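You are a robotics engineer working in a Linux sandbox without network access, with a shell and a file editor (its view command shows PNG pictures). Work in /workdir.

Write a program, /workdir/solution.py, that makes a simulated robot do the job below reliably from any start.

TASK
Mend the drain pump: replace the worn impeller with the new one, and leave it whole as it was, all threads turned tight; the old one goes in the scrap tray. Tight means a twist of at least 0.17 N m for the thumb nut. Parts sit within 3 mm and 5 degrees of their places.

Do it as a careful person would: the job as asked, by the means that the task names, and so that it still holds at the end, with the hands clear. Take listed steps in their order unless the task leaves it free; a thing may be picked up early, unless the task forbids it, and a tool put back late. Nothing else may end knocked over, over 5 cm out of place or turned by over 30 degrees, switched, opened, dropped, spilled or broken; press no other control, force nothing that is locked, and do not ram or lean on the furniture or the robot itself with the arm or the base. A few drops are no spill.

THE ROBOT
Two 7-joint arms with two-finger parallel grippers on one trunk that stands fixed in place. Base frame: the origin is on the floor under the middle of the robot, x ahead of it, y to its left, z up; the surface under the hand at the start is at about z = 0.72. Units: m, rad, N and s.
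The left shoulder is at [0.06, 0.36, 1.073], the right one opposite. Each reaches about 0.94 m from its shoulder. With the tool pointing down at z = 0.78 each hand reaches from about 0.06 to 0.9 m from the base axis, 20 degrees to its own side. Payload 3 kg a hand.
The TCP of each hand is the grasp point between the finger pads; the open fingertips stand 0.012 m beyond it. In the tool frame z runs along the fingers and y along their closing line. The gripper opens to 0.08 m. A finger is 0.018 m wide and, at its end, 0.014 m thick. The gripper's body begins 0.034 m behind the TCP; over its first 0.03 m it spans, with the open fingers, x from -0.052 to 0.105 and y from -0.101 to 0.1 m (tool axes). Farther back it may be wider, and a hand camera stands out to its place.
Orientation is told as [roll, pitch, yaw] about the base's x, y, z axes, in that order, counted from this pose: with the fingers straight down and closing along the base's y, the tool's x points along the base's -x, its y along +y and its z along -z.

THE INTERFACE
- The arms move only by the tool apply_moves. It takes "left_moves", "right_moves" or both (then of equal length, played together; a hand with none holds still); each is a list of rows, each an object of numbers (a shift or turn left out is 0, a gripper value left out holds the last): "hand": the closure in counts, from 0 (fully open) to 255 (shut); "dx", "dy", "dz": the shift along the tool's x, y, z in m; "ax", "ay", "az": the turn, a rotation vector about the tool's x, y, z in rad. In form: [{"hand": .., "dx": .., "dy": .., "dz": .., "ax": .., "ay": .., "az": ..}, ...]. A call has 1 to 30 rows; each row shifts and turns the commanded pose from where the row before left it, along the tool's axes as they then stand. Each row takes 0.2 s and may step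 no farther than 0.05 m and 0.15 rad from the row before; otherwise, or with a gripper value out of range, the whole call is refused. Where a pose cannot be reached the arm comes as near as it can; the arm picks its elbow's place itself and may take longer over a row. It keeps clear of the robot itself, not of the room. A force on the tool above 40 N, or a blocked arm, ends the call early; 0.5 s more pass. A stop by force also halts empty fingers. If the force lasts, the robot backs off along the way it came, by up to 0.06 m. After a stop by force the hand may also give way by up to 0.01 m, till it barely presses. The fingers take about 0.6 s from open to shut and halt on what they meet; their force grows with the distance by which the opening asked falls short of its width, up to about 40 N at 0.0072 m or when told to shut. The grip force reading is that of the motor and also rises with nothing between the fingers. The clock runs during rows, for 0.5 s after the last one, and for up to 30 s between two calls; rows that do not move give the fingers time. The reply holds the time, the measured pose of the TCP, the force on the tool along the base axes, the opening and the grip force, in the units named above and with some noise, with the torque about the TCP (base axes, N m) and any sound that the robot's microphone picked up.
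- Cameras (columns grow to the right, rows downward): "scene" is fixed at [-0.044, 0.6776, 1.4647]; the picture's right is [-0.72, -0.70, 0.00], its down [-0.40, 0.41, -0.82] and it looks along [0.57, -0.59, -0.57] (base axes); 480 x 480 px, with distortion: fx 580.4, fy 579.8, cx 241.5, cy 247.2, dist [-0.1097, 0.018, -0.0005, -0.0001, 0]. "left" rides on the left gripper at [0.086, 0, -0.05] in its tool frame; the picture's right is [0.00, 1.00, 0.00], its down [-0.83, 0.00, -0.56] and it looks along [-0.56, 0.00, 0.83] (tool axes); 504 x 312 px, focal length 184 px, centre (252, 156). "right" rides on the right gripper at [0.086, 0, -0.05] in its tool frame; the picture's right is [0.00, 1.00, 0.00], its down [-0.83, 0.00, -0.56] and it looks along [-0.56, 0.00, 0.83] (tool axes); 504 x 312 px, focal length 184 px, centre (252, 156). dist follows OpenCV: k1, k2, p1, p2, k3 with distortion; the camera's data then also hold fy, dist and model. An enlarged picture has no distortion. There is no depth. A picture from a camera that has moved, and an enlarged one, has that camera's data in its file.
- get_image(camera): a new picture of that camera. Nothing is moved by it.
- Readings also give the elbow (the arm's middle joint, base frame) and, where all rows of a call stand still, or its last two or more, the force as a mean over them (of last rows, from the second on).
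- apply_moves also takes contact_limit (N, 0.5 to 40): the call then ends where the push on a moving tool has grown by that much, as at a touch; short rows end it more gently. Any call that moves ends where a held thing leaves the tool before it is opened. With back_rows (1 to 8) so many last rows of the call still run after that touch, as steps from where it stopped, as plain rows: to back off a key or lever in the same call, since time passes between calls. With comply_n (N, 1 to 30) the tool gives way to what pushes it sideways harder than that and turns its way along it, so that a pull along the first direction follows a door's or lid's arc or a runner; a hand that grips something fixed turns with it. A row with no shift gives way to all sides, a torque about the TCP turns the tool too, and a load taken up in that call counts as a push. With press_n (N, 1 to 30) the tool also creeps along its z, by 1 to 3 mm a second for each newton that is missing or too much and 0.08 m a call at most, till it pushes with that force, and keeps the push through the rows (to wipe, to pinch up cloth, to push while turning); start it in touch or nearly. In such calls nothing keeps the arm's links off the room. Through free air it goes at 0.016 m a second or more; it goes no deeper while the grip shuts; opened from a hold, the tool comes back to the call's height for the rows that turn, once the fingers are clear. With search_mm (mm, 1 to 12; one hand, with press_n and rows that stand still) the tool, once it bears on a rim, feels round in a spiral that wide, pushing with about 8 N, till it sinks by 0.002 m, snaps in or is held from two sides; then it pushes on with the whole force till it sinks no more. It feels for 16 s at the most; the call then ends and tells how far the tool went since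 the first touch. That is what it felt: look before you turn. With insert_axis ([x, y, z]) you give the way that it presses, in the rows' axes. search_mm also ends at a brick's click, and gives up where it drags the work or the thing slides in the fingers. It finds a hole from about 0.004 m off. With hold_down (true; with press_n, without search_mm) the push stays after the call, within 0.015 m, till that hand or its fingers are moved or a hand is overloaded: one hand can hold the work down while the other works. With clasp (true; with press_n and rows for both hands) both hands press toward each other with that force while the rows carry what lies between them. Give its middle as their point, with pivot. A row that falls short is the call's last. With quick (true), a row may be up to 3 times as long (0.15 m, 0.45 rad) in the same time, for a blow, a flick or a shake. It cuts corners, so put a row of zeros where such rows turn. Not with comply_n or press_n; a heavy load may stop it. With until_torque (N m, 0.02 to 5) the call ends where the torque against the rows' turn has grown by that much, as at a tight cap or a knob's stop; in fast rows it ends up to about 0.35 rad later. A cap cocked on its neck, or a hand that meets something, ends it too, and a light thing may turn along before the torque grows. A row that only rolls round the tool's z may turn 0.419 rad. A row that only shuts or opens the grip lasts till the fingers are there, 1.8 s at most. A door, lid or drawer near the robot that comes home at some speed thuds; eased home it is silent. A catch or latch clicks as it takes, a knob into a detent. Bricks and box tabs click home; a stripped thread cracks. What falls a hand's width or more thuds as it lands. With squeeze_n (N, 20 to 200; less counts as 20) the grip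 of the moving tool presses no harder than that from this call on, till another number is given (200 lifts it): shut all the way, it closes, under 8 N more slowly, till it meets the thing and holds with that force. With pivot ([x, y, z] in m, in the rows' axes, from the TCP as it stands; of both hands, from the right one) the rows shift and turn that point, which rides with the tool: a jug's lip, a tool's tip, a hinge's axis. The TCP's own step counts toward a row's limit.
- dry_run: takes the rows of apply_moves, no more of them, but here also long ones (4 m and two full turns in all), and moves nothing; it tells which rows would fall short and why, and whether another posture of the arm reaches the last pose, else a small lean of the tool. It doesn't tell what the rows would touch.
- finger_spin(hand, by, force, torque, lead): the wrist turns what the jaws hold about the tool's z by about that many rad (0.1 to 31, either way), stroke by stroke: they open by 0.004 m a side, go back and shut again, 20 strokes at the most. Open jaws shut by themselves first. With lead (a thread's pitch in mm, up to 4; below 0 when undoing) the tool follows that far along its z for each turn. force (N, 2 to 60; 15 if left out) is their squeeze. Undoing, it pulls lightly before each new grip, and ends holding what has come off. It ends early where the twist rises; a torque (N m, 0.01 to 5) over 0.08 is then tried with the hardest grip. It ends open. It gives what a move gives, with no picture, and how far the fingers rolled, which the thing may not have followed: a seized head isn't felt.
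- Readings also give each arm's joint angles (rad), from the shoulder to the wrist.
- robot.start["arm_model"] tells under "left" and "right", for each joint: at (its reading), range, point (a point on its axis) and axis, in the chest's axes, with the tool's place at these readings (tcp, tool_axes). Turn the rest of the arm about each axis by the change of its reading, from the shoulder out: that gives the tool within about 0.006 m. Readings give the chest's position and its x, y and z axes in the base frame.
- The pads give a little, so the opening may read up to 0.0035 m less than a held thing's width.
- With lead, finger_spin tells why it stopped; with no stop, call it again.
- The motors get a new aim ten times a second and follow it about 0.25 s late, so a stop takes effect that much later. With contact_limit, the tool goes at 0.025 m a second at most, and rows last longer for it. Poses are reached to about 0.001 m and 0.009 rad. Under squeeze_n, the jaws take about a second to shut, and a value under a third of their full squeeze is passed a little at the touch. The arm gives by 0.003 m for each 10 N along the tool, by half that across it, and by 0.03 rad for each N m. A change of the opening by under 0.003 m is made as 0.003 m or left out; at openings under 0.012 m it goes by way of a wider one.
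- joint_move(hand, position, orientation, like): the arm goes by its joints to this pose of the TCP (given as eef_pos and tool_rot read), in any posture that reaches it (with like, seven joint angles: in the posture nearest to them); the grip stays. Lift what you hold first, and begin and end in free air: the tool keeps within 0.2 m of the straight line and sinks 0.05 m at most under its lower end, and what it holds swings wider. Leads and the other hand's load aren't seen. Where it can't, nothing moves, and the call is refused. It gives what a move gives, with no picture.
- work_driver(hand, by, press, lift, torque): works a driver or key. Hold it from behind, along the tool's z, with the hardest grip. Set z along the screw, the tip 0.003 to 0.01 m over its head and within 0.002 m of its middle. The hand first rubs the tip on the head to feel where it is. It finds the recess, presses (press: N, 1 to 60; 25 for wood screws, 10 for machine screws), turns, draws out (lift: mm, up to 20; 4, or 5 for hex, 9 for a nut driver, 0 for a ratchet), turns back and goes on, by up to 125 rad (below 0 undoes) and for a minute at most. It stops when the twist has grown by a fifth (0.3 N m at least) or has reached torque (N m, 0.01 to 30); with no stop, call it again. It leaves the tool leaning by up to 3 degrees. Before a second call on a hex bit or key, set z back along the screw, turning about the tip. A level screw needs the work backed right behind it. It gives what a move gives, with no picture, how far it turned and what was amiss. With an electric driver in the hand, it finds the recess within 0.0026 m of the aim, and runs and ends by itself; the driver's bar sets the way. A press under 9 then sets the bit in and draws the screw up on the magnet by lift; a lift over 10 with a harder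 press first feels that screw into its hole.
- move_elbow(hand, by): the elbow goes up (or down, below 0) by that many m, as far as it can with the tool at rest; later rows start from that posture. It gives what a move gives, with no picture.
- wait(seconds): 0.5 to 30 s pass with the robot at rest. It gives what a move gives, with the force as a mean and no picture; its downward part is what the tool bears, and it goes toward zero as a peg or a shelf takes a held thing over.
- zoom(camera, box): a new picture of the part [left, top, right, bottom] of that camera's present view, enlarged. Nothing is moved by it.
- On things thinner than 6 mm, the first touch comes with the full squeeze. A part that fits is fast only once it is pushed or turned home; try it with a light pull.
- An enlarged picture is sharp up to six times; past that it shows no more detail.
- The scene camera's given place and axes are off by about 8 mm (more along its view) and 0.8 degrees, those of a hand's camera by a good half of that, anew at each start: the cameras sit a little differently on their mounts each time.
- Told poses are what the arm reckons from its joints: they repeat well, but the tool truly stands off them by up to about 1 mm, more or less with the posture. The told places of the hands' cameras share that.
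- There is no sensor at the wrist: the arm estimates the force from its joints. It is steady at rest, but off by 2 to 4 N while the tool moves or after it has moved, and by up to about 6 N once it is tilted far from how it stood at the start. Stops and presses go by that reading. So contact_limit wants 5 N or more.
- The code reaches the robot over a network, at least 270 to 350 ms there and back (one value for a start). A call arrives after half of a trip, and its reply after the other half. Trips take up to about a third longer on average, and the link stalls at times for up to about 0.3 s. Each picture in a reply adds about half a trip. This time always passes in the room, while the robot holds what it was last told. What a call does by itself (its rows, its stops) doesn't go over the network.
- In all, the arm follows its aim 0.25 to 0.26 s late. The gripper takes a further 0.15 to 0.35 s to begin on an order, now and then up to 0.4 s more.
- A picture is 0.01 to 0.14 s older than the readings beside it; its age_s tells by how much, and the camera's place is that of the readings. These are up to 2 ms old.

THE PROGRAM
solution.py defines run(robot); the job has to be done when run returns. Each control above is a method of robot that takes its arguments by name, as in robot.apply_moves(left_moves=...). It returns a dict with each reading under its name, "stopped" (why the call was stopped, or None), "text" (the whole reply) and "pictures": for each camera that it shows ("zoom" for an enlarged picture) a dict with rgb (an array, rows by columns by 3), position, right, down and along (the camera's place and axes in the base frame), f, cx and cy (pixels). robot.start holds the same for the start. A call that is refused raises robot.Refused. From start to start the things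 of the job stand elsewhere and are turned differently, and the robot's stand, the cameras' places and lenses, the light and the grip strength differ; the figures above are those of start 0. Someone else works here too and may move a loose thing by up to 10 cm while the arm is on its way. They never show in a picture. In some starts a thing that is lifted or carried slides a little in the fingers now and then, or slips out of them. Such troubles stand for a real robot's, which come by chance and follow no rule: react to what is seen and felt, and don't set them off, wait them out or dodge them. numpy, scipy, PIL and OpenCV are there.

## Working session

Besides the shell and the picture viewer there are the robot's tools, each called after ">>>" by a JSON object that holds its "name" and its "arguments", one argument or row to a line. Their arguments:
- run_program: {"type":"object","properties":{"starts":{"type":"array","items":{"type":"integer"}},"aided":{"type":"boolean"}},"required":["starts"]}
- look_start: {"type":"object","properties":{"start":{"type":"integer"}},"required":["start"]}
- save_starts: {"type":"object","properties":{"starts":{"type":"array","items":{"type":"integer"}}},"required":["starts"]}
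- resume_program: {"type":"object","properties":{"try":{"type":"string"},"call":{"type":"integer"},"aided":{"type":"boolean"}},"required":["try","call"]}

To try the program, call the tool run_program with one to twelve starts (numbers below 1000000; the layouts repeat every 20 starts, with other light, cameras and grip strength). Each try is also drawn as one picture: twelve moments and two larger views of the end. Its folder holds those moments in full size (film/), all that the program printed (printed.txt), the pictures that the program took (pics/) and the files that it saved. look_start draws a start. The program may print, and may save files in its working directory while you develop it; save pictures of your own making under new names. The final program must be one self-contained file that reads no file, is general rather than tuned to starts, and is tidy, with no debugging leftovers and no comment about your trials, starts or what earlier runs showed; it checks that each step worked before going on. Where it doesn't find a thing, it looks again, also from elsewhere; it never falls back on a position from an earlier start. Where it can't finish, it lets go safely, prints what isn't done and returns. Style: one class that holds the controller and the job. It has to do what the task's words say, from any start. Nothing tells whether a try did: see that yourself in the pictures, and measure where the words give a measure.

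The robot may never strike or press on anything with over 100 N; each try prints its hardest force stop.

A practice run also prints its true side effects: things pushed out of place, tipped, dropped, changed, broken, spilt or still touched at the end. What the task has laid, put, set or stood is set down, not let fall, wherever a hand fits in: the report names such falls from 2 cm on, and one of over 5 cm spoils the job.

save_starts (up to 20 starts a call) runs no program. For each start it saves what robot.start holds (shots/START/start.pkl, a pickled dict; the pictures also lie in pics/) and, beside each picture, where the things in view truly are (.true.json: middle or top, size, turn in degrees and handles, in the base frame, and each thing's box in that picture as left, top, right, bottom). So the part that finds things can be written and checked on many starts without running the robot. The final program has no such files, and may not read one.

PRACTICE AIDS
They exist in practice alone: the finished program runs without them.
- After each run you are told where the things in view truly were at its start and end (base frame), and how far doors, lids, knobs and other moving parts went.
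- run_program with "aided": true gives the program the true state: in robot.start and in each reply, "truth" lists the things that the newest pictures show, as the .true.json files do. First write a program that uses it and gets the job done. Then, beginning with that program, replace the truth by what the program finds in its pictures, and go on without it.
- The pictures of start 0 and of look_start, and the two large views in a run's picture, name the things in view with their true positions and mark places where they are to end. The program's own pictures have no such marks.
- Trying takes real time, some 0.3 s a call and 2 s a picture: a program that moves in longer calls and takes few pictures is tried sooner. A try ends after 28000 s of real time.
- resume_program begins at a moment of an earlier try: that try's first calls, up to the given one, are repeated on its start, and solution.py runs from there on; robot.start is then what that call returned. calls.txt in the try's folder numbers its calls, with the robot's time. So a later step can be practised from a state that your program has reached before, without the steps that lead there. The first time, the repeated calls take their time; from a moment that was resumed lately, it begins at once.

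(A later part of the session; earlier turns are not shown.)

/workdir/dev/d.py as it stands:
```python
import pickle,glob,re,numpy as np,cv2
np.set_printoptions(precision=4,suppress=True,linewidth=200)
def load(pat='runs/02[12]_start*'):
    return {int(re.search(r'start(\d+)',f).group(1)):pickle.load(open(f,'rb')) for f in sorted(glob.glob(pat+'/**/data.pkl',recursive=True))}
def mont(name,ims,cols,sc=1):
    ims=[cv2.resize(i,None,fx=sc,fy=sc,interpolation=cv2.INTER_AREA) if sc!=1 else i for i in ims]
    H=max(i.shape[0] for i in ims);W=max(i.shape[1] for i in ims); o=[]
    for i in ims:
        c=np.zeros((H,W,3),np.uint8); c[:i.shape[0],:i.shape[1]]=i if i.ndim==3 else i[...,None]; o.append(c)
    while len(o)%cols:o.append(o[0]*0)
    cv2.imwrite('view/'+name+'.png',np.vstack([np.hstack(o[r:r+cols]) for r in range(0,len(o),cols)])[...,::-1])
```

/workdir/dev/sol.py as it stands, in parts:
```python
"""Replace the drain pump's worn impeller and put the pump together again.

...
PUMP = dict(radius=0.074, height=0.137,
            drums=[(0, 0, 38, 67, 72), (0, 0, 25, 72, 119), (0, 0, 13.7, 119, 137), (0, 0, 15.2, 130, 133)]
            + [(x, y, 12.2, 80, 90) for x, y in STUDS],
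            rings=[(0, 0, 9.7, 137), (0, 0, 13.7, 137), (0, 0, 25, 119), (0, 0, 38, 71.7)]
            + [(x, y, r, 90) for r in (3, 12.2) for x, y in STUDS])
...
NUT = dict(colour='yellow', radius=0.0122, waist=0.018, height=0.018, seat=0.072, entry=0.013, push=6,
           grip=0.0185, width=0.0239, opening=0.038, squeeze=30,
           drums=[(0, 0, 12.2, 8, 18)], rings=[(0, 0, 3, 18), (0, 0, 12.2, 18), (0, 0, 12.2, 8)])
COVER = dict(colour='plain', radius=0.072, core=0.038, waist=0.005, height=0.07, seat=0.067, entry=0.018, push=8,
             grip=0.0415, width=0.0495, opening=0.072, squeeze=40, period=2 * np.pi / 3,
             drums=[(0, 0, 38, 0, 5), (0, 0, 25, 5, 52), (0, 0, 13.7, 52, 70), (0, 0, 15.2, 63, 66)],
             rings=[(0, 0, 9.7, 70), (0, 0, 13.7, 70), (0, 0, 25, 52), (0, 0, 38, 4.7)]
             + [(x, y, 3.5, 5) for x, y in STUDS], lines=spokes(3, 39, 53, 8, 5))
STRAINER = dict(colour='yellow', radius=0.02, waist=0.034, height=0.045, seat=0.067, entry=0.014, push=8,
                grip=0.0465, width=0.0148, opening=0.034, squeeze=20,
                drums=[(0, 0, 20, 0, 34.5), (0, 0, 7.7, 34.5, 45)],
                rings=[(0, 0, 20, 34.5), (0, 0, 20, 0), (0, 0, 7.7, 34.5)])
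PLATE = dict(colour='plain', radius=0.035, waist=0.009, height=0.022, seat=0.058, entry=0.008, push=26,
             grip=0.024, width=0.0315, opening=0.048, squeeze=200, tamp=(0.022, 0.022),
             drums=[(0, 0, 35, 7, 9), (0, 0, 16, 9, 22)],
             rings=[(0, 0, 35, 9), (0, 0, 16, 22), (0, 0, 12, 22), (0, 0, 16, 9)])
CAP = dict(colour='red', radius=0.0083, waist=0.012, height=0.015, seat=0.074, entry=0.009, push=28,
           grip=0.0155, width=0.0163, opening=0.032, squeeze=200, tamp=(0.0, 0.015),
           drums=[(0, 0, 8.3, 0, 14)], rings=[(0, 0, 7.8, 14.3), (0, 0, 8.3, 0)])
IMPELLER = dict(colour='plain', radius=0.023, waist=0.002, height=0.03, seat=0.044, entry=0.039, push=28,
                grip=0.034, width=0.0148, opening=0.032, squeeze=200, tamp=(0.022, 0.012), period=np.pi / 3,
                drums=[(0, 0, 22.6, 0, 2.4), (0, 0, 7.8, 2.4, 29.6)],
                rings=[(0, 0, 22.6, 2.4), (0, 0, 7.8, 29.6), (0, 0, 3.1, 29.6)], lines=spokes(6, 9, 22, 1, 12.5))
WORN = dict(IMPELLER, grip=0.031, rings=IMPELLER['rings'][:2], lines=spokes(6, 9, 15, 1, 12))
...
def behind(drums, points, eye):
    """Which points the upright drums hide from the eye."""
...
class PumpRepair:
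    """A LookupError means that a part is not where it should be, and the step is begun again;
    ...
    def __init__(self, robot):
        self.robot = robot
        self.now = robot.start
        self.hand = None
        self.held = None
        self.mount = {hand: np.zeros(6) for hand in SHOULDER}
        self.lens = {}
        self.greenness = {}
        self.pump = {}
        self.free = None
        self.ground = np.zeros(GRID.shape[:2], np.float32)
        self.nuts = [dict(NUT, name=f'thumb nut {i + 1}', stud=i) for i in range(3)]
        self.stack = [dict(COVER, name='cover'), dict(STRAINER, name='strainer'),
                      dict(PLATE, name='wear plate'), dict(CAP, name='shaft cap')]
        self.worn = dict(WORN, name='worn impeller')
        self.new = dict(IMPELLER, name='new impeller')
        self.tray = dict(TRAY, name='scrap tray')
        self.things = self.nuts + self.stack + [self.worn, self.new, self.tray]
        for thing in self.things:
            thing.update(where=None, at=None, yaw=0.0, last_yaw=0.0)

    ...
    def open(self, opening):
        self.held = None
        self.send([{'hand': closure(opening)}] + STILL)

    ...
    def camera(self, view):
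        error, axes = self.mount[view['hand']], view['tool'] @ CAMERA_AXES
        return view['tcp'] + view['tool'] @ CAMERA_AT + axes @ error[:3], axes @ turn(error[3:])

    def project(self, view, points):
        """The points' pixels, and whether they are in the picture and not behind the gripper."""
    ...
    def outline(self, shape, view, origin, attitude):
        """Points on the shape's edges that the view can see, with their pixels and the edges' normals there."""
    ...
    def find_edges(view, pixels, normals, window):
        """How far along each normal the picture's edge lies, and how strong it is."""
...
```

```bash
cd /workdir; for s in 0 7 12; do echo "#### $s"; cut -c1-200 runs/024_start$s/log.txt | awk '/== take off cover/&&s==0{p=1} /== fit the new/{p=1} p' s=$s | grep -v "parking_place\|set_down\|apply_moves stopped in row" | head -48; done
```

```text
#### 0
== take off cover t 612.3 #212
      fit measure pic 31 #217 [389.7, 130.3, 787.1] d [-0.16, 0.25, 0.07] yaw 0.0 lean 0.0 q 0.79 [([0.405, 0.13, 0.822], -90.0, 0)]
      fit measure pic 31 #217 [389.6, 130.4, 787.1] d [-0.03, 0.03, 0.07] yaw -0.2 lean 0.0 q 0.74 [([0.405, 0.13, 0.822], -90.0, 0)]
      fit measure pic 32 #223 [389.6, 130.3, 787.2] d [-0.06, -0.12, 0.17] yaw -0.2 lean 0.0 q 0.72 [([0.405, 0.13, 0.822], -90.0, 0)]
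    feel_down left [0.8287, 10, 0.003] -> False tcp [390.3, 130.6, 828.8] yaw 0.4 F [0.4, 1.6, -0.2] w 0.0725 g 0.2 
      fit note_hold pic 33 #226 [389.4, 130.8, 787.4] d [-0.18, -0.0, 0.21] yaw -0.2 lean 0.0 q 0.66 [([0.405, 0.131, 0.822], -90.0, 0)]
      fit look_at_hold pic 33 #226 [389.2, 130.8, 787.6] d [-0.19, -0.03, 0.19] yaw -0.3 lean 0.2 q 0.70 [([0.405, 0.131, 0.822], -90.0, 0)]
    note_hold left ['cover', 0.0003] -> None tcp [390.3, 130.7, 828.8] yaw 0.4 F [0.4, 1.4, -0.5] w 0.0496 g 40.4 off [0.75, 0.0, 41.43]
    pull_up left [0.03] -> True tcp [390.2, 129.9, 858.2] yaw 0.4 F [1.2, 2.2, -1.9] w 0.0499 g 40.2 
    sightings left ['cover', '..'] -> [array([ 0.324, -0.002,  0.72 ]), array([0.248, 0.002, 0.72 ]), array([0.528, 0.246, 0.72 ])] tcp [440.0, 130.9, 1000.0] yaw -40.2 F [-0.2, 2.0, -0.4] w 0.0 g 31.
      fit measure pic 36 #234 [315.7, 10.0, 720.0] d [-0.26, 0.03, -0.01] yaw 0.0 lean 0.0 q 0.14 
      fit measure pic 36 #234 [315.3, 10.0, 720.0] d [-0.44, -0.07, -0.03] yaw 14.1 lean 0.0 q 0.12 
      fit measure pic 37 #236 [260.2, 11.9, 720.0] d [0.2, -0.1, -0.02] yaw -0.0 lean 0.0 q 0.14 
      fit measure pic 37 #236 [260.0, 11.4, 720.0] d [-0.22, -0.48, 0.03] yaw 8.1 lean 0.0 q 0.13 
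      fit measure pic 38 #238 [541.8, 240.7, 720.0] d [-0.16, -0.3, -0.03] yaw -0.0 lean 0.0 q 0.22 
      fit measure pic 38 #238 [541.8, 240.6, 720.0] d [-0.07, -0.1, 0.01] yaw 42.1 lean 0.0 q 0.22 
    sightings left ['cover', '..'] -> [array([ 0.324, -0.01 ,  0.72 ]), array([0.528, 0.238, 0.72 ]), array([ 0.248, -0.05 ,  0.72 ])] tcp [401.8, 246.4, 1000.0] yaw -97.5 F [1.8, 2.0, 0.0] w 0.0722 g
      fit measure pic 41 #244 [316.8, -22.4, 720.0] d [-0.21, -0.35, -0.01] yaw -0.0 lean 0.0 q 0.10 
      fit measure pic 41 #244 [316.6, -22.8, 720.0] d [-0.22, -0.44, 0.05] yaw 91.7 lean 0.0 q 0.16 
      fit measure pic 42 #246 [541.7, 242.2, 720.0] d [-0.27, 0.2, 0.04] yaw -0.0 lean 0.0 q 0.19 
      fit measure pic 42 #246 [542.1, 242.3, 720.0] d [0.37, 0.08, 0.0] yaw 42.1 lean 0.0 q 0.20 
      fit measure pic 43 #248 [257.6, -36.0, 720.0] d [0.61, 0.05, 0.04] yaw 0.0 lean 0.0 q 0.10 
      fit measure pic 43 #248 [257.7, -36.1, 720.0] d [0.06, -0.11, -0.0] yaw 2.2 lean 0.0 q 0.13 
    sightings left ['cover', '..'] -> [array([0.324, 0.014, 0.72 ]), array([0.432, 0.214, 0.72 ]), array([0.528, 0.258, 0.72 ])] tcp [389.9, 11.1, 1000.2] yaw 17.1 F [1.2, 3.3, -0.4] w 0.0722 g 0.1 
      fit measure pic 46 #254 [309.8, 7.8, 720.0] d [-0.23, -0.22, -0.02] yaw 0.0 lean 0.0 q 0.13 
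      fit measure pic 46 #254 [309.7, 8.0, 720.0] d [-0.08, 0.2, -0.02] yaw 25.4 lean 0.0 q 0.16 
      fit measure pic 47 #256 [428.2, 211.0, 720.0] d [0.23, 0.02, 0.01] yaw -0.0 lean 0.0 q 0.15 
      fit measure pic 47 #256 [428.3, 211.1, 720.0] d [0.06, 0.04, 0.01] yaw 20.8 lean 0.0 q 0.15 
      fit measure pic 48 #258 [541.7, 249.7, 720.0] d [-0.31, -0.27, -0.03] yaw -0.0 lean 0.0 q 0.17 
      fit measure pic 48 #258 [541.3, 250.0, 720.1] d [-0.4, 0.24, 0.09] yaw 28.2 lean 0.0 q 0.20 
    sightings left ['cover', '..'] -> [array([ 0.312, -0.046,  0.72 ]), array([0.528, 0.254, 0.72 ]), array([0.396, 0.078, 0.72 ])] tcp [539.2, 130.9, 1000.7] yaw -40.4 F [-0.1, 1.9, -0.4] w 0.0722 g 
      fit measure pic 51 #264 [301.9, -32.3, 720.0] d [-0.06, -0.33, 0.0] yaw 0.0 lean 0.0 q 0.13 
      fit measure pic 51 #264 [302.1, -32.7, 720.0] d [0.18, -0.37, 0.02] yaw -21.0 lean 0.0 q 0.13 
      fit measure pic 52 #266 [537.4, 249.8, 720.0] d [-0.63, -0.24, 0.04] yaw -0.0 lean 0.0 q 0.15 
      fit measure pic 52 #266 [537.5, 249.3, 720.1] d [0.1, -0.41, 0.06] yaw 38.1 lean 0.0 q 0.19 
      fit measure pic 53 #268 [383.1, 80.3, 720.0] d [0.1, 0.3, 0.05] yaw -0.0 lean 0.0 q 0.26 
      fit measure pic 53 #268 [383.1, 80.3, 720.1] d [0.03, -0.04, 0.02] yaw 7.0 lean 0.0 q 0.22 
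    sightings left ['cover', '..'] -> [array([ 0.408, -0.062,  0.72 ]), array([0.524, 0.238, 0.72 ]), array([ 0.248, -0.014,  0.72 ])] tcp [420.4, 382.1, 1000.5] yaw -39.7 F [0.4, 1.4, -1.4] w 0.0722 
      fit measure pic 56 #274 [404.3, -67.4, 720.0] d [0.25, -0.43, 0.01] yaw 0.0 lean 0.0 q 0.13 
      fit measure pic 56 #274 [404.1, -67.8, 720.0] d [-0.18, -0.38, 0.02] yaw 16.3 lean 0.0 q 0.11 
      fit measure pic 57 #276 [537.9, 241.2, 720.0] d [-0.09, 0.22, 0.04] yaw -0.0 lean 0.0 q 0.19 
      fit measure pic 57 #276 [537.8, 241.1, 720.1] d [-0.11, -0.12, 0.04] yaw 47.6 lean 0.0 q 0.23 
      fit measure pic 58 #278 [258.2, -22.0, 720.0] d [0.25, 0.03, 0.01] yaw -0.0 lean 0.0 q 0.11 
      fit measure pic 58 #278 [258.5, -22.0, 720.0] d [0.29, -0.07, -0.02] yaw -0.8 lean 0.0 q 0.12 
    sightings left ['cover', '..'] -> [array([0.324, 0.026, 0.72 ]), array([0.252, 0.03 , 0.72 ]), array([ 0.54 , -0.118,  0.72 ])] tcp [389.5, -119.2, 1000.0] yaw -40.1 F [-0.4, 1.4, 0.4] w 0.0722 g 
      fit measure pic 61 #284 [319.1, 17.1, 720.0] d [0.11, 0.1, -0.04] yaw 0.0 lean 0.0 q 0.16 
      fit measure pic 61 #284 [319.1, 17.0, 719.9] d [-0.03, -0.1, -0.03] yaw 37.8 lean 0.0 q 0.15 
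      fit measure pic 62 #286 [259.9, 17.0, 720.0] d [-0.11, 0.03, -0.02] yaw -0.0 lean 0.0 q 0.11 
#### 7
== fit the new impeller t 860.7 #321
      fit measure pic 47 #326 [459.0, 132.6, 720.3] d [-0.05, -0.44, 0.32] yaw -0.0 lean 0.0 q 0.67 [([0.459, 0.132, 0.735], -31.0, 0)]
      fit measure pic 47 #326 [459.1, 132.5, 720.5] d [0.11, -0.09, 0.18] yaw 29.2 lean 0.0 q 0.81 [([0.459, 0.132, 0.735], -31.0, 0)]
      fit measure pic 48 #333 [458.9, 132.4, 720.7] d [-0.17, -0.03, 0.74] yaw 29.3 lean 0.0 q 0.78 [([0.459, 0.132, 0.735], -31.0, 0)]
    feel_down left [0.754, 10, 0.003] -> False tcp [458.5, 132.5, 754.1] yaw 14.1 F [-2.2, 1.0, 1.7] w 0.0319 g 0.0 
      fit note_hold pic 49 #341 [458.5, 132.6, 720.7] d [-0.37, 0.16, -0.03] yaw 29.4 lean 0.0 q 0.92 [([0.459, 0.133, 0.735], -31.0, 0)]
      fit look_at_hold pic 49 #341 [457.9, 132.6, 721.1] d [-0.62, -0.02, 0.38] yaw 29.6 lean 0.3 q 0.92 [([0.459, 0.133, 0.735], -31.0, 0)]
    note_hold left ['new impeller', 0.0003] -> None tcp [458.5, 132.5, 754.1] yaw 14.1 F [-2.1, 1.1, 1.5] w 0.0147 g 43.9 off [0.16, 0.24, 33.39]
      fit look_at_hold pic 50 #349 [589.0, 130.6, 807.8] d [-0.55, -0.03, 0.33] yaw 30.0 lean 0.7 q 0.83 [([0.59, 0.131, 0.822], -31.0, 0)]
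    hold_is_unchanged left ['new impeller'] -> True tcp [589.8, 130.4, 840.9] yaw 14.1 F [-0.7, 0.7, -0.7] w 0.0147 g 44.3 
    feel_down left [0.7851, 28, 0.0008] -> True tcp [589.9, 129.8, 797.8] yaw 14.0 F [-0.6, 1.8, 0.9] w 0.0147 g 44.2 
      fit stands_proud pic 51 #354 [590.3, 130.2, 764.7] d [0.04, -0.19, 0.21] yaw 28.1 lean 0.0 q 0.64 [([0.59, 0.13, 0.779], -26.0, 0)]
    stands_proud left ['new impeller', [0.5902, 0.1304, 0.764]] -> 0.0007 tcp [590.3, 130.0, 815.6] yaw 14.0 F [-0.4, 0.4, 0.7] w 0.0315 g 0.0 
== refit shaft cap t 919.5 #354
      fit measure pic 52 #357 [460.1, 334.0, 720.1] d [-0.31, 0.18, 0.08] yaw 0.2 lean 0.0 q 0.57 [([0.46, 0.334, 0.727], -90.0, 0)]
      fit measure pic 53 #359 [460.1, 334.1, 720.1] d [-0.01, 0.04, 0.09] yaw 0.2 lean 0.0 q 0.03 
    sightings left ['shaft cap', '..'] -> [array([0.524, 0.406, 0.72 ])] tcp [511.1, 334.0, 1000.4] yaw -40.0 F [0.4, 2.2, 0.7] w 0.0315 g 0.0 
      fit measure pic 56 #366 [523.8, 406.8, 720.1] d [-0.16, -0.2, 0.08] yaw 0.2 lean 0.0 q 0.65 [([0.524, 0.406, 0.727], -89.0, 0)]
      fit measure pic 57 #371 [523.5, 406.8, 721.1] d [-0.3, -0.01, 1.06] yaw 0.2 lean 0.0 q 0.66 [([0.524, 0.406, 0.727], -89.0, 0)]
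    feel_down left [0.7355, 10, 0.003] -> False tcp [523.0, 407.2, 735.3] yaw -10.0 F [-1.4, 1.2, -0.4] w 0.0315 g 0.0 
      fit note_hold pic 58 #379 [523.5, 407.1, 721.2] d [-0.04, 0.13, 0.19] yaw 0.2 lean 0.0 q 0.92 [([0.524, 0.407, 0.728], -89.0, 0)]
      fit look_at_hold pic 58 #379 [522.7, 407.3, 721.7] d [-0.79, 0.2, 0.48] yaw 0.2 lean 0.5 q 0.94 [([0.524, 0.407, 0.728], -89.0, 0)]
    note_hold left ['shaft cap', 0.0003] -> None tcp [523.0, 407.1, 735.4] yaw -10.0 F [-1.3, 1.1, -0.4] w 0.016 g 44.0 off [-0.65, 0.12, 14.15]
      fit look_at_hold pic 59 #387 [588.9, 130.8, 807.4] d [-1.1, 0.21, 0.68] yaw -0.3 lean 0.1 q 0.92 [([0.59, 0.13, 0.813], -89.0, 1)]
    hold_is_unchanged left ['shaft cap'] -> True tcp [589.3, 130.6, 820.9] yaw -10.5 F [-0.3, -0.4, 2.1] w 0.0158 g 44.1 
      ! #388 apply_moves heard: snap | stopped in row 27 (left hand): the force on the tool changed by as much as was asked; the commanded pose now lies on [0.5891, 0.1303, 0.8092] [-0.4, 0.5, 3.0] 0.
    feel_down left [0.7958, 28, 0.0008] -> True tcp [589.1, 130.3, 809.2] yaw -10.8 F [-0.8, 0.7, 3.1] w 0.0158 g 43.6 
      fit stands_proud pic 60 #392 [590.2, 130.4, 795.2] d [-0.09, 0.04, 0.74] yaw 0.1 lean 0.0 q 0.77 [([0.59, 0.13, 0.802], -89.0, 0)]
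    stands_proud left ['shaft cap', [0.5902, 0.1304, 0.794]] -> 0.0012 tcp [590.6, 130.8, 830.6] yaw -10.0 F [1.9, 2.8, 0.3] w 0.0317 g 0.0 
    feel_down left [0.807, 30] -> True tcp [590.8, 130.5, 821.5] yaw -10.0 F [-1.6, 2.0, 1.2] w 0.0 g 34.2 
      fit stands_proud pic 61 #398 [590.1, 130.3, 795.5] d [-0.1, -0.05, 0.52] yaw 0.1 lean 0.0 q 0.76 [([0.59, 0.13, 0.802], -89.0, 0)]
    stands_proud left ['shaft cap', [0.5902, 0.1304, 0.794]] -> 0.0015 tcp [589.9, 130.4, 831.5] yaw -10.0 F [-0.3, 0.3, -1.7] w 0.0319 g 0.1 
    feel_down left [0.807, 30] -> True tcp [590.1, 129.9, 821.7] yaw -10.0 F [0.6, 1.7, 0.9] w 0.0 g 33.8 
      fit stands_proud pic 62 #404 [590.1, 130.4, 795.3] d [-0.1, -0.02, 0.8] yaw 0.1 lean 0.0 q 0.78 [([0.59, 0.13, 0.802], -89.0, 0)]
    stands_proud left ['shaft cap', [0.5902, 0.1304, 0.794]] -> 0.0013 tcp [590.4, 130.6, 831.3] yaw -10.0 F [-1.1, 1.1, -0.4] w 0.0319 g 0.1 
    feel_down left [0.807, 30] -> True tcp [590.4, 130.4, 821.4] yaw -10.0 F [-2.0, 3.5, 4.2] w 0.0 g 34.5 
end 1026.1 pics 62 cpu 8
#### 12
== fit the new impeller t 822.9 #319
      fit measure pic 47 #323 [580.9, 208.0, 720.3] d [-0.14, -0.04, 0.25] yaw -0.0 lean 0.0 q 0.75 [([0.58, 0.208, 0.735], 166.0, 0)]
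      fit measure pic 47 #323 [580.9, 208.0, 720.4] d [0.02, 0.03, 0.18] yaw -14.7 lean 0.0 q 0.82 [([0.58, 0.208, 0.735], 166.0, 0)]
      fit measure pic 48 #329 [580.9, 208.3, 720.0] d [0.01, 0.28, -0.02] yaw -14.7 lean 0.0 q 0.69 [([0.58, 0.208, 0.735], 166.0, 0)]
    feel_down left [0.754, 10, 0.003] -> False tcp [580.5, 207.5, 754.1] yaw 0.4 F [-1.3, -1.8, 1.7] w 0.0322 g 0.1 
      fit note_hold pic 49 #332 [581.0, 207.7, 720.2] d [0.09, -0.06, 0.19] yaw -14.4 lean 0.0 q 0.85 [([0.58, 0.207, 0.735], 166.0, 0)]
      fit look_at_hold pic 49 #332 [579.9, 207.4, 721.0] d [-1.12, -0.24, 0.79] yaw -14.8 lean 0.3 q 0.92 [([0.58, 0.207, 0.735], 166.0, 0)]
    note_hold left ['new impeller', 0.0003] -> None tcp [580.6, 207.5, 754.1] yaw 0.4 F [-1.1, -1.5, 1.1] w 0.0149 g 42.6 off [-0.38, -0.06, 33.94]
      fit look_at_hold pic 50 #340 [540.1, 81.1, 807.4] d [-0.75, -0.02, 0.5] yaw -31.1 lean 0.4 q 0.82 [([0.54, 0.081, 0.822], 150.0, 0)]
    hold_is_unchanged left ['new impeller'] -> True tcp [540.4, 81.2, 840.8] yaw -15.8 F [-0.7, -1.7, -0.3] w 0.0149 g 43.0 
    feel_down left [0.7856, 28, 0.0008] -> True tcp [540.4, 80.3, 798.3] yaw -15.8 F [-1.4, -1.2, 1.1] w 0.0149 g 43.1 
      fit stands_proud pic 51 #345 [540.5, 80.6, 765.1] d [0.0, -0.04, 0.06] yaw -30.2 lean 0.0 q 0.84 [([0.54, 0.08, 0.779], 150.0, 0)]
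    stands_proud left ['new impeller', [0.5405, 0.0806, 0.764]] -> 0.0011 tcp [540.8, 80.7, 815.7] yaw -15.8 F [-0.5, -1.3, -0.7] w 0.0319 g 0.1 
    feel_down left [0.774, 30] -> True tcp [541.1, 80.9, 789.4] yaw -15.8 F [-0.7, -1.7, 1.4] w 0.0218 g 0.2 
      fit stands_proud pic 52 #351 [540.5, 80.6, 764.9] d [-0.01, -0.07, -0.08] yaw -30.1 lean 0.0 q 0.84 [([0.54, 0.08, 0.779], 150.0, 0)]
    stands_proud left ['new impeller', [0.5405, 0.0806, 0.764]] -> 0.0009 tcp [540.0, 80.8, 816.3] yaw -15.8 F [-0.7, -1.3, -1.2] w 0.0319 g 0.0 
== refit shaft cap t 880.4 #351
      fit measure pic 53 #354 [447.8, 202.7, 720.1] d [-0.1, -0.3, 0.1] yaw -45.5 lean 0.0 q 0.78 [([0.447, 0.203, 0.727], -135.0, 0)]
      fit measure pic 54 #357 [447.6, 202.7, 720.3] d [-0.14, 0.03, 0.27] yaw -45.5 lean 0.0 q 0.78 [([0.447, 0.203, 0.727], -135.0, 0)]
    feel_down left [0.7355, 10, 0.003] -> False tcp [448.0, 202.3, 735.7] yaw -45.2 F [-0.9, -2.6, 1.2] w 0.0319 g 0.0 
      fit note_hold pic 55 #360 [447.6, 202.8, 720.5] d [0.04, 0.14, 0.28] yaw -45.5 lean 0.0 q 0.92 [([0.447, 0.202, 0.728], -135.0, 0)]
      fit look_at_hold pic 55 #360 [446.8, 203.6, 721.3] d [-0.88, 0.78, 0.76] yaw -45.5 lean 0.4 q 0.94 [([0.447, 0.202, 0.728], -135.0, 0)]
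    note_hold left ['shaft cap', 0.0003] -> None tcp [448.0, 202.3, 735.7] yaw -45.2 F [-0.9, -2.5, 1.3] w 0.0161 g 42.8 off [0.66, 0.13, 15.15]
      fit look_at_hold pic 56 #368 [539.3, 80.2, 808.0] d [-1.32, -0.1, 0.85] yaw -0.1 lean 1.1 q 0.94 [([0.54, 0.08, 0.814], -90.0, 1)]
    hold_is_unchanged left ['shaft cap'] -> True tcp [541.4, 80.2, 822.3] yaw 0.2 F [-1.2, -0.5, 0.7] w 0.0161 g 43.3 
      ! #369 apply_moves heard: snap | stopped in row 25 (left hand): the force on the tool changed by as much as was asked; the commanded pose now lies on [0.5413, 0.0805, 0.81] [-0.8, -2.4, 0.9] 0.0
    feel_down left [0.7968, 28, 0.0008] -> True tcp [541.3, 80.5, 810.0] yaw 0.1 F [-1.2, -1.8, 1.0] w 0.0161 g 42.8 
      fit stands_proud pic 57 #373 [540.4, 80.6, 795.2] d [-0.07, -0.01, 0.68] yaw -0.3 lean 0.0 q 0.91 [([0.54, 0.08, 0.802], -90.0, 0)]
    stands_proud left ['shaft cap', [0.5405, 0.0806, 0.794]] -> 0.0012 tcp [540.4, 80.0, 830.8] yaw 0.1 F [-0.4, -1.7, 0.3] w 0.0322 g 0.1 
    feel_down left [0.807, 30] -> True tcp [540.9, 80.1, 821.8] yaw -0.4 F [-0.7, -1.9, 2.7] w 0.0 g 32.7 
      fit stands_proud pic 58 #379 [540.4, 80.7, 795.3] d [-0.08, 0.01, 0.75] yaw -0.3 lean 0.0 q 0.93 [([0.54, 0.08, 0.802], -90.0, 0)]
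    stands_proud left ['shaft cap', [0.5405, 0.0806, 0.794]] -> 0.0013 tcp [540.3, 80.5, 831.1] yaw 0.1 F [-0.9, -0.2, 0.2] w 0.032 g 0.0 
    feel_down left [0.807, 30] -> True tcp [540.4, 80.3, 821.7] yaw 0.1 F [-1.3, -0.7, 4.7] w 0.0 g 33.3 
      fit stands_proud pic 59 #385 [540.4, 80.7, 795.4] d [-0.1, 0.03, 0.92] yaw -0.3 lean 0.0 q 0.89 [([0.54, 0.08, 0.802], -90.0, 0)]
    stands_proud left ['shaft cap', [0.5405, 0.0806, 0.794]] -> 0.0014 tcp [540.5, 81.1, 831.6] yaw 0.1 F [-0.6, -0.9, -0.1] w 0.032 g 0.0 
    feel_down left [0.807, 30] -> True tcp [540.5, 81.2, 821.8] yaw 0.1 F [-1.4, -0.6, 2.1] w 0.0 g 33.5 
end 956.6 pics 59 cpu 8
```

```bash
cd /workdir; sed -n 222,232p runs/024_start0/calls.txt | cut -c1-400; grep -n "#22[6-9]\|#23[0-2]" runs/024_start0/log.txt | cut -c1-250; ls runs/024_start0/pics | head -5; ls runs/024_start0/pics | wc -l
```

```text
222 632.4 s apply_moves
223 632.8 s zoom
224 638.0 s apply_moves
225 640.3 s apply_moves
226 640.6 s zoom
227 645.0 s apply_moves
228 646.9 s apply_moves
229 649.2 s apply_moves
230 649.5 s get_image
231 653.2 s apply_moves
232 653.6 s get_image
59:      fit note_hold pic 33 #226 [389.4, 130.8, 787.4] d [-0.18, -0.0, 0.21] yaw -0.2 lean 0.0 q 0.66 [([0.405, 0.131, 0.822], -90.0, 0)]
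60:      fit look_at_hold pic 33 #226 [389.2, 130.8, 787.6] d [-0.19, -0.03, 0.19] yaw -0.3 lean 0.2 q 0.70 [([0.405, 0.131, 0.822], -90.0, 0)]
64:      ! #228 apply_moves stopped in row 4 (left hand): the held thing left the tool; the commanded pose is now the measured one [0.3895, 0.1308, 0.9002] [1.6, 2.4, -0.4] 0.0397
000_left.json
000_left.png
000_right.json
000_right.png
000_scene.json
132
```

```bash
cd /workdir/dev; cat > e.py <<'EOF'
from d import *
import importlib, sol
from sol import *
class R: start={}
def run_data(pat):
    out={}
    for f in sorted(glob.glob('runs/'+pat+'/data.pkl')):
        d=pickle.load(open(f,'rb')); j=PumpRepair(R); j.mount=d['mount']; j.pump=d['pump']; j.greenness=d['greenness']; j.free=d['free']; j.ground=d['ground']
        j.V={v['n']:v for v in d['views']}; j.T=d['things']; out[f.split('/')[1]]=j
    return out
def V(j,n):
    v=dict(j.V[n]); v.pop('tensor',None); rgb=cv2.imdecode(v['rgb'],1).astype(np.float32); v['rgb']=rgb; v['smooth']=cv2.GaussianBlur(np.sqrt(rgb+10),(0,0),0.8); return v
def SH(name):
    return {'pump':PUMP,'cover':COVER,'strainer':STRAINER,'wear plate':PLATE,'shaft cap':CAP,'worn impeller':WORN,'new impeller':IMPELLER}.get(name,NUT)
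def draw(j,v,shape=None,o=None,A=None,sc=1,crop=None):
    im=cv2.resize(v['rgb'],None,fx=sc,fy=sc,interpolation=cv2.INTER_CUBIC).clip(0,255).astype(np.uint8)
    if shape is not None:
        p,px,n=j.outline(shape,v,o,A); q=(px+0.5)*sc-0.5
        for a in q: cv2.circle(im,(int(round(a[0]*16)),int(round(a[1]*16))),14,(255,0,255),-1,cv2.LINE_AA,4)
        if crop and len(q):
            lo=np.maximum(q.min(0)-crop,0).astype(int); hi=(q.max(0)+crop).astype(int); im=im[lo[1]:hi[1],lo[0]:hi[0]]
    return np.ascontiguousarray(im[::-1,::-1])
def drawfit(j,n,k=-1,**kw):
    v=V(j,n); f=v.get('fits',[None])[k]
    im=draw(j,v,SH(f['name']),f['o'],f['A'],**kw) if f else draw(j,v,**kw)
    cv2.putText(im,str(n),(3,14),0,0.5,(255,255,0),1); return im
def fitsz(ims,w,h):
    return [cv2.resize(i,None,fx=min(w/i.shape[1],h/i.shape[0]),fy=min(w/i.shape[1],h/i.shape[0]),interpolation=cv2.INTER_AREA) for i in ims]
EOF
cat > t1.py <<'EOF'
from e import *
J=run_data('024_*'); j=J['024_start13']
print([(n,V(j,n)['rgb'].shape) for n in (34,35,36,40,41,42,49,50,63,68)])
mont('a',fitsz([drawfit(j,n,0,sc=2,crop=30) for n in (34,35,36,79,40,41,42,68,47,48,49,50)],400,330),4)
EOF
python t1.py
```

```text
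Traceback (most recent call last):
  File "/workdir/dev/t1.py", line 2, in <module>
    J=run_data('024_*'); j=J['024_start13']
                           ~^^^^^^^^^^^^^^^
KeyError: '024_start13'
```

View /workdir/view/a.png

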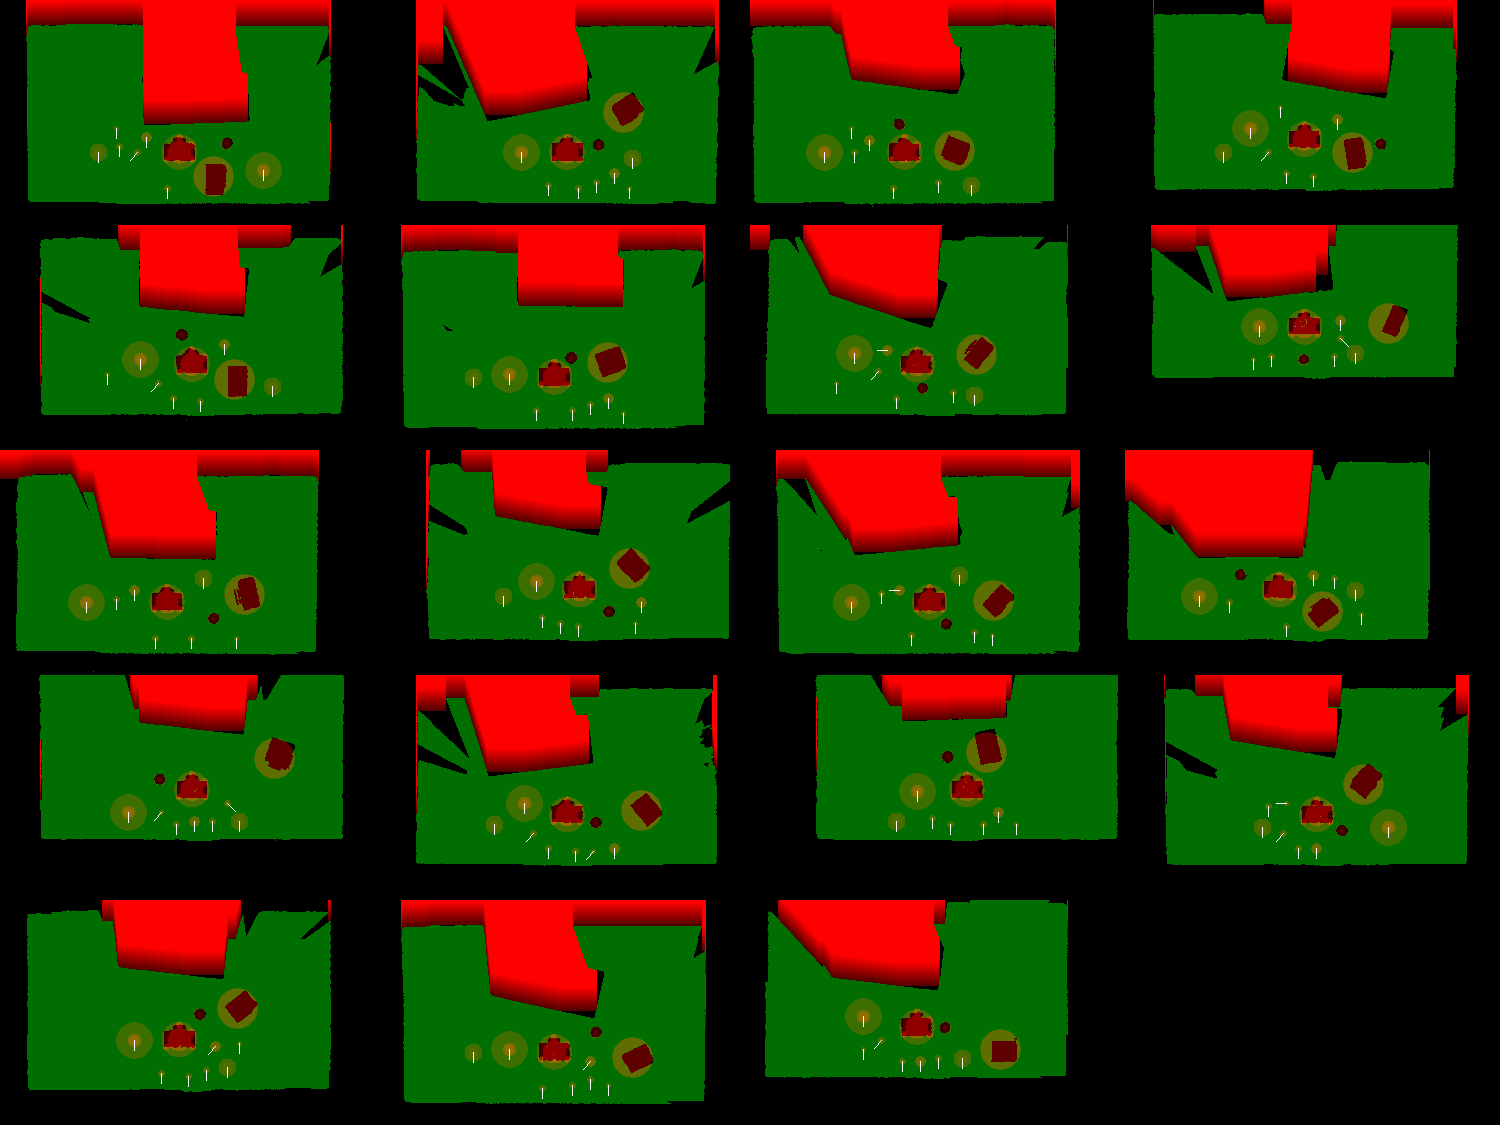

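```bash
cd /workdir/dev; sed -i '1i import os; os.chdir("/workdir")' e.py; python t1.py
```

```text
[(34, (312, 504, 3)), (35, (312, 504, 3)), (36, (312, 504, 3)), (40, (312, 504, 3)), (41, (312, 504, 3)), (42, (312, 504, 3)), (49, (312, 504, 3)), (50, (312, 504, 3)), (63, (312, 504, 3)), (68, (312, 504, 3))]
```

View /workdir/view/a.png

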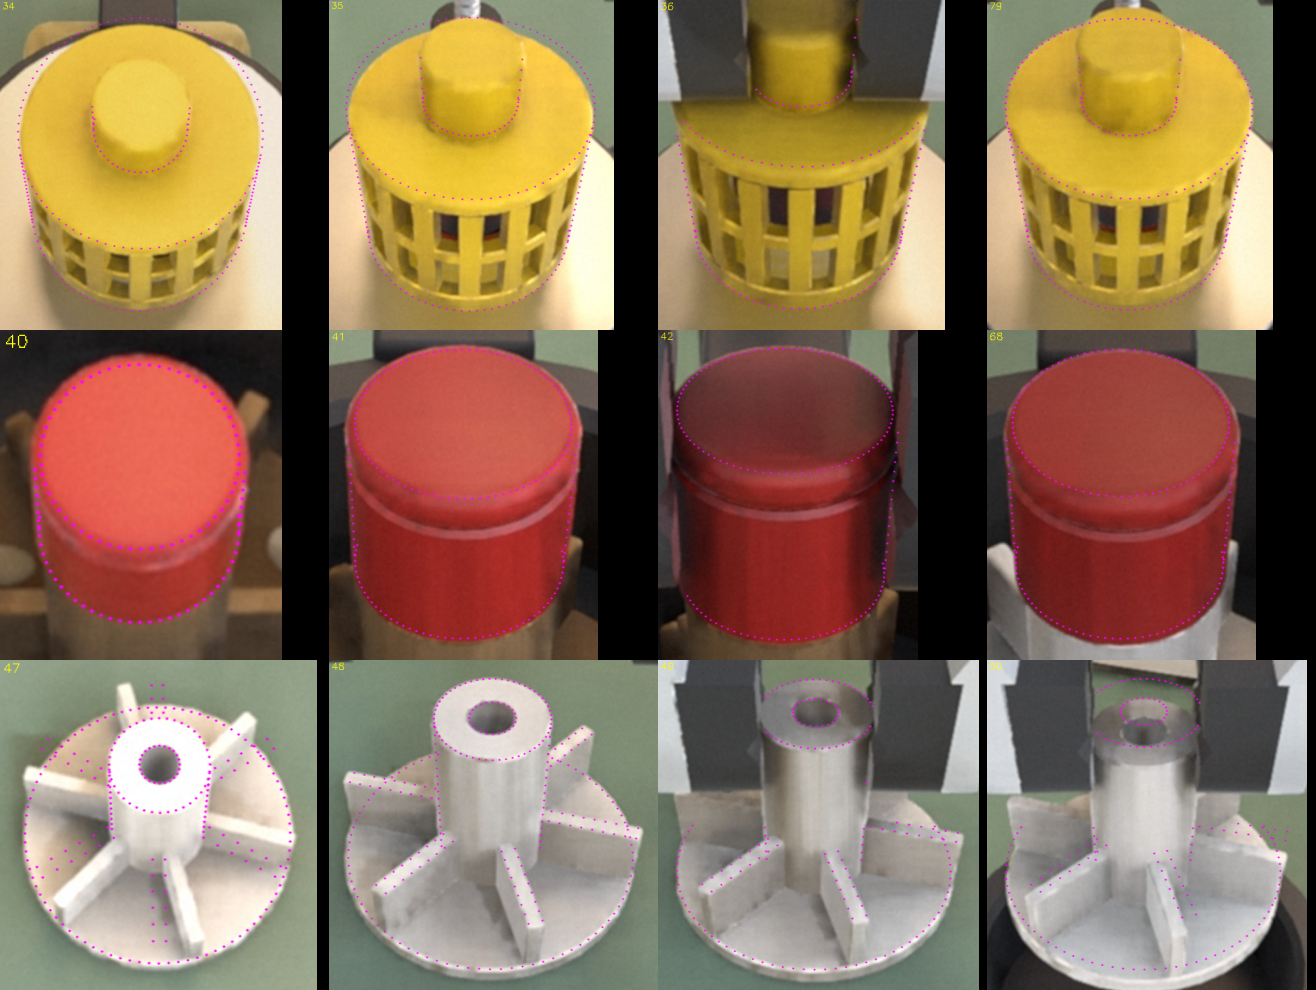

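```bash
cd /workdir/dev; cat > tune.py <<'EOF'
from e import *
import sys
def instances(J,name):
    out=[]
    for key,j in J.items():
        for n,v in j.V.items():
            for f in v.get('fits',[]):
                if f['who']=='measure' and len(f['views'])==2 and f['q']>0.4 and f['name'].startswith(name):
                    z=f['o0'][2]
                    out.append(dict(j=j,views=[V(j,k) for k in f['views']],o=np.r_[f['o'][:2],z],A=f['A'],key=(key,n)))
    return out
def tune(I,shape,rings,windows=(1.5,1.2,1,0.8,0.6,0.5,0.5,0.4,0.4),verbose=True):
    rings=[list(map(float,r)) for r in rings]; nr=len(rings)
    for it,window in enumerate(windows):
        N=2*len(I)+2*nr; M=np.eye(N)*1e-3; b=np.zeros(N); M[2*len(I):,2*len(I):]+=np.eye(2*nr)*0.3; st=[[] for _ in rings]
        for i,ins in enumerate(I):
            j=ins['j']
            for v in ins['views']:
                for k,r in enumerate(rings):
                    sh=dict(drums=[(x,y,rr-0.6,b0,t-0.8) for x,y,rr,b0,t in shape['drums']],rings=[tuple(r)],lines=())
                    eye,axes=j.camera(v); e=ins['A'].T@(eye-ins['o'])*1000
                    a=np.linspace(0,2*np.pi,90,endpoint=False); rad=np.c_[np.cos(a),np.sin(a),0*a]; P=np.array([r[0],r[1],r[3]])+r[2]*rad
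                    hid=behind(sh['drums'],P,e); W=ins['o']+P@ins['A'].T/1000; px,seen=j.project(v,W); tg=np.c_[-np.sin(a),np.cos(a),0*a]@ins['A'].T
                    stp=j.project(v,W+1e-4*tg)[0]-px; nm=stp[:,::-1]*[1,-1]/np.linalg.norm(stp,axis=1,keepdims=True); m=seen&~hid
                    if m.sum()<5: continue
                    W,px,nm,rad=W[m],px[m],nm[m],rad[m]@ins['A'].T; loc=(W-eye)@axes; sc=v['f']/loc[:,2]; span=max(window*sc.mean()/1000,1.5)
                    miss,s=j.find_edges(v,px,nm,span); ac=np.c_[nm,-(nm*loc[:,:2]).sum(1)/loc[:,2]]@axes.T
                    w=np.clip(s/0.6,0,1)**2/(1+(miss/(0.45*span))**2)**2; Jm=np.zeros((len(w),N)); Jm[:,2*i:2*i+2]=ac[:,:2]; Jm[:,2*len(I)+2*k]=(ac*rad).sum(1); Jm[:,2*len(I)+2*k+1]=ac[:,2]
                    res=miss/sc*1000; M+=Jm.T@(Jm*w[:,None]); b+=Jm.T@(w*res); st[k].append(np.c_[w,res])
        x=np.linalg.solve(M,b)
        for i,ins in enumerate(I): ins['o']=ins['o']+np.r_[x[2*i:2*i+2],0]/1000
        for k,r in enumerate(rings): r[2]+=x[2*len(I)+2*k]; r[3]+=x[2*len(I)+2*k+1]
    for r,s in zip(rings,st):
        s=np.vstack(s); print('  ring',np.round(r,2),'w %.2f rms %.2f n %d'%(s[:,0].mean(),np.sqrt(np.average(s[:,1]**2,weights=s[:,0])),len(s)))
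    return [tuple(r) for r in rings]
if __name__=='__main__':
    J=run_data(sys.argv[1]); ims=[]
    for name,sh,rings in (('thumb nut',NUT,NUT['rings']),('cover',COVER,COVER['rings']),('strainer',STRAINER,[(0,0,20,33),(0,0,20,1),(0,0,7.7,33.5),(0,0,7.5,45)]),('wear',PLATE,PLATE['rings']),('shaft',CAP,[(0,0,7.8,15),(0,0,8.3,0),(0,0,8.4,12)]),('new',IMPELLER,IMPELLER['rings']+[(0,0,22.6,0)]),('worn',WORN,WORN['rings'])):
        I=instances(J,name); print(name,len(I)); rs=tune(I,sh,rings)
        for v in I[0]['views']: ims.append(draw(I[0]['j'],v,dict(sh,rings=rs),I[0]['o'],I[0]['A'],sc=2,crop=25))
    mont('a',fitsz(ims,400,330),4)
EOF
python tune.py '024_*'
```

```text
thumb nut 15
  ring [ 0.    0.    3.31 18.01] w 0.68 rms 0.07 n 2700
  ring [ 0.    0.   12.38 17.33] w 0.39 rms 0.12 n 2700
  ring [ 0.    0.   12.42  7.73] w 0.37 rms 0.11 n 1613
cover 5
  ring [ 0.    0.    9.72 69.96] w 0.75 rms 0.11 n 900
  ring [ 0.    0.   13.62 69.99] w 0.59 rms 0.12 n 900
  ring [ 0.    0.   25.1  51.33] w 0.46 rms 0.17 n 803
  ring [ 0.    0.   38.35  3.7 ] w 0.44 rms 0.21 n 631
  ring [60.    0.    3.32  4.58] w 0.45 rms 0.26 n 450
  ring [-30.    51.96   3.33   3.73] w 0.47 rms 0.21 n 900
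  ring [-30.   -51.96   3.74   3.96] w 0.44 rms 0.21 n 900
strainer 4
  ring [ 0.    0.   19.87 32.35] w 0.47 rms 0.09 n 612
  ring [ 0.    0.   19.61 -0.16] w 0.40 rms 0.09 n 362
  ring [ 0.    0.    7.87 33.64] w 0.26 rms 0.10 n 462
  ring [ 0.    0.    7.87 44.63] w 0.31 rms 0.09 n 720
wear 4
  ring [ 0.    0.   35.02  8.39] w 0.55 rms 0.09 n 720
  ring [ 0.    0.   16.11 21.65] w 0.42 rms 0.09 n 720
  ring [ 0.    0.   11.87 21.6 ] w 0.44 rms 0.10 n 720
  ring [ 0.    0.   16.09  9.38] w 0.35 rms 0.10 n 400
shaft 6
  ring [ 0.    0.    8.48 13.86] w 0.49 rms 0.09 n 1080
  ring [ 0.    0.    8.64 -0.1 ] w 0.53 rms 0.08 n 696
  ring [ 0.    0.    8.85 12.57] w 0.35 rms 0.11 n 1080
new 5
  ring [ 0.    0.   23.09  2.9 ] w 0.46 rms 0.10 n 845
  ring [ 0.    0.    7.95 29.79] w 0.44 rms 0.10 n 900
  ring [ 0.    0.    3.16 30.26] w 0.54 rms 0.09 n 900
  ring [ 0.    0.   23.12  2.67] w 0.39 rms 0.12 n 845
worn 3
  ring [ 0.    0.   22.67  3.33] w 0.37 rms 0.11 n 507
  ring [ 0.    0.    8.05 29.79] w 0.55 rms 0.08 n 540
```

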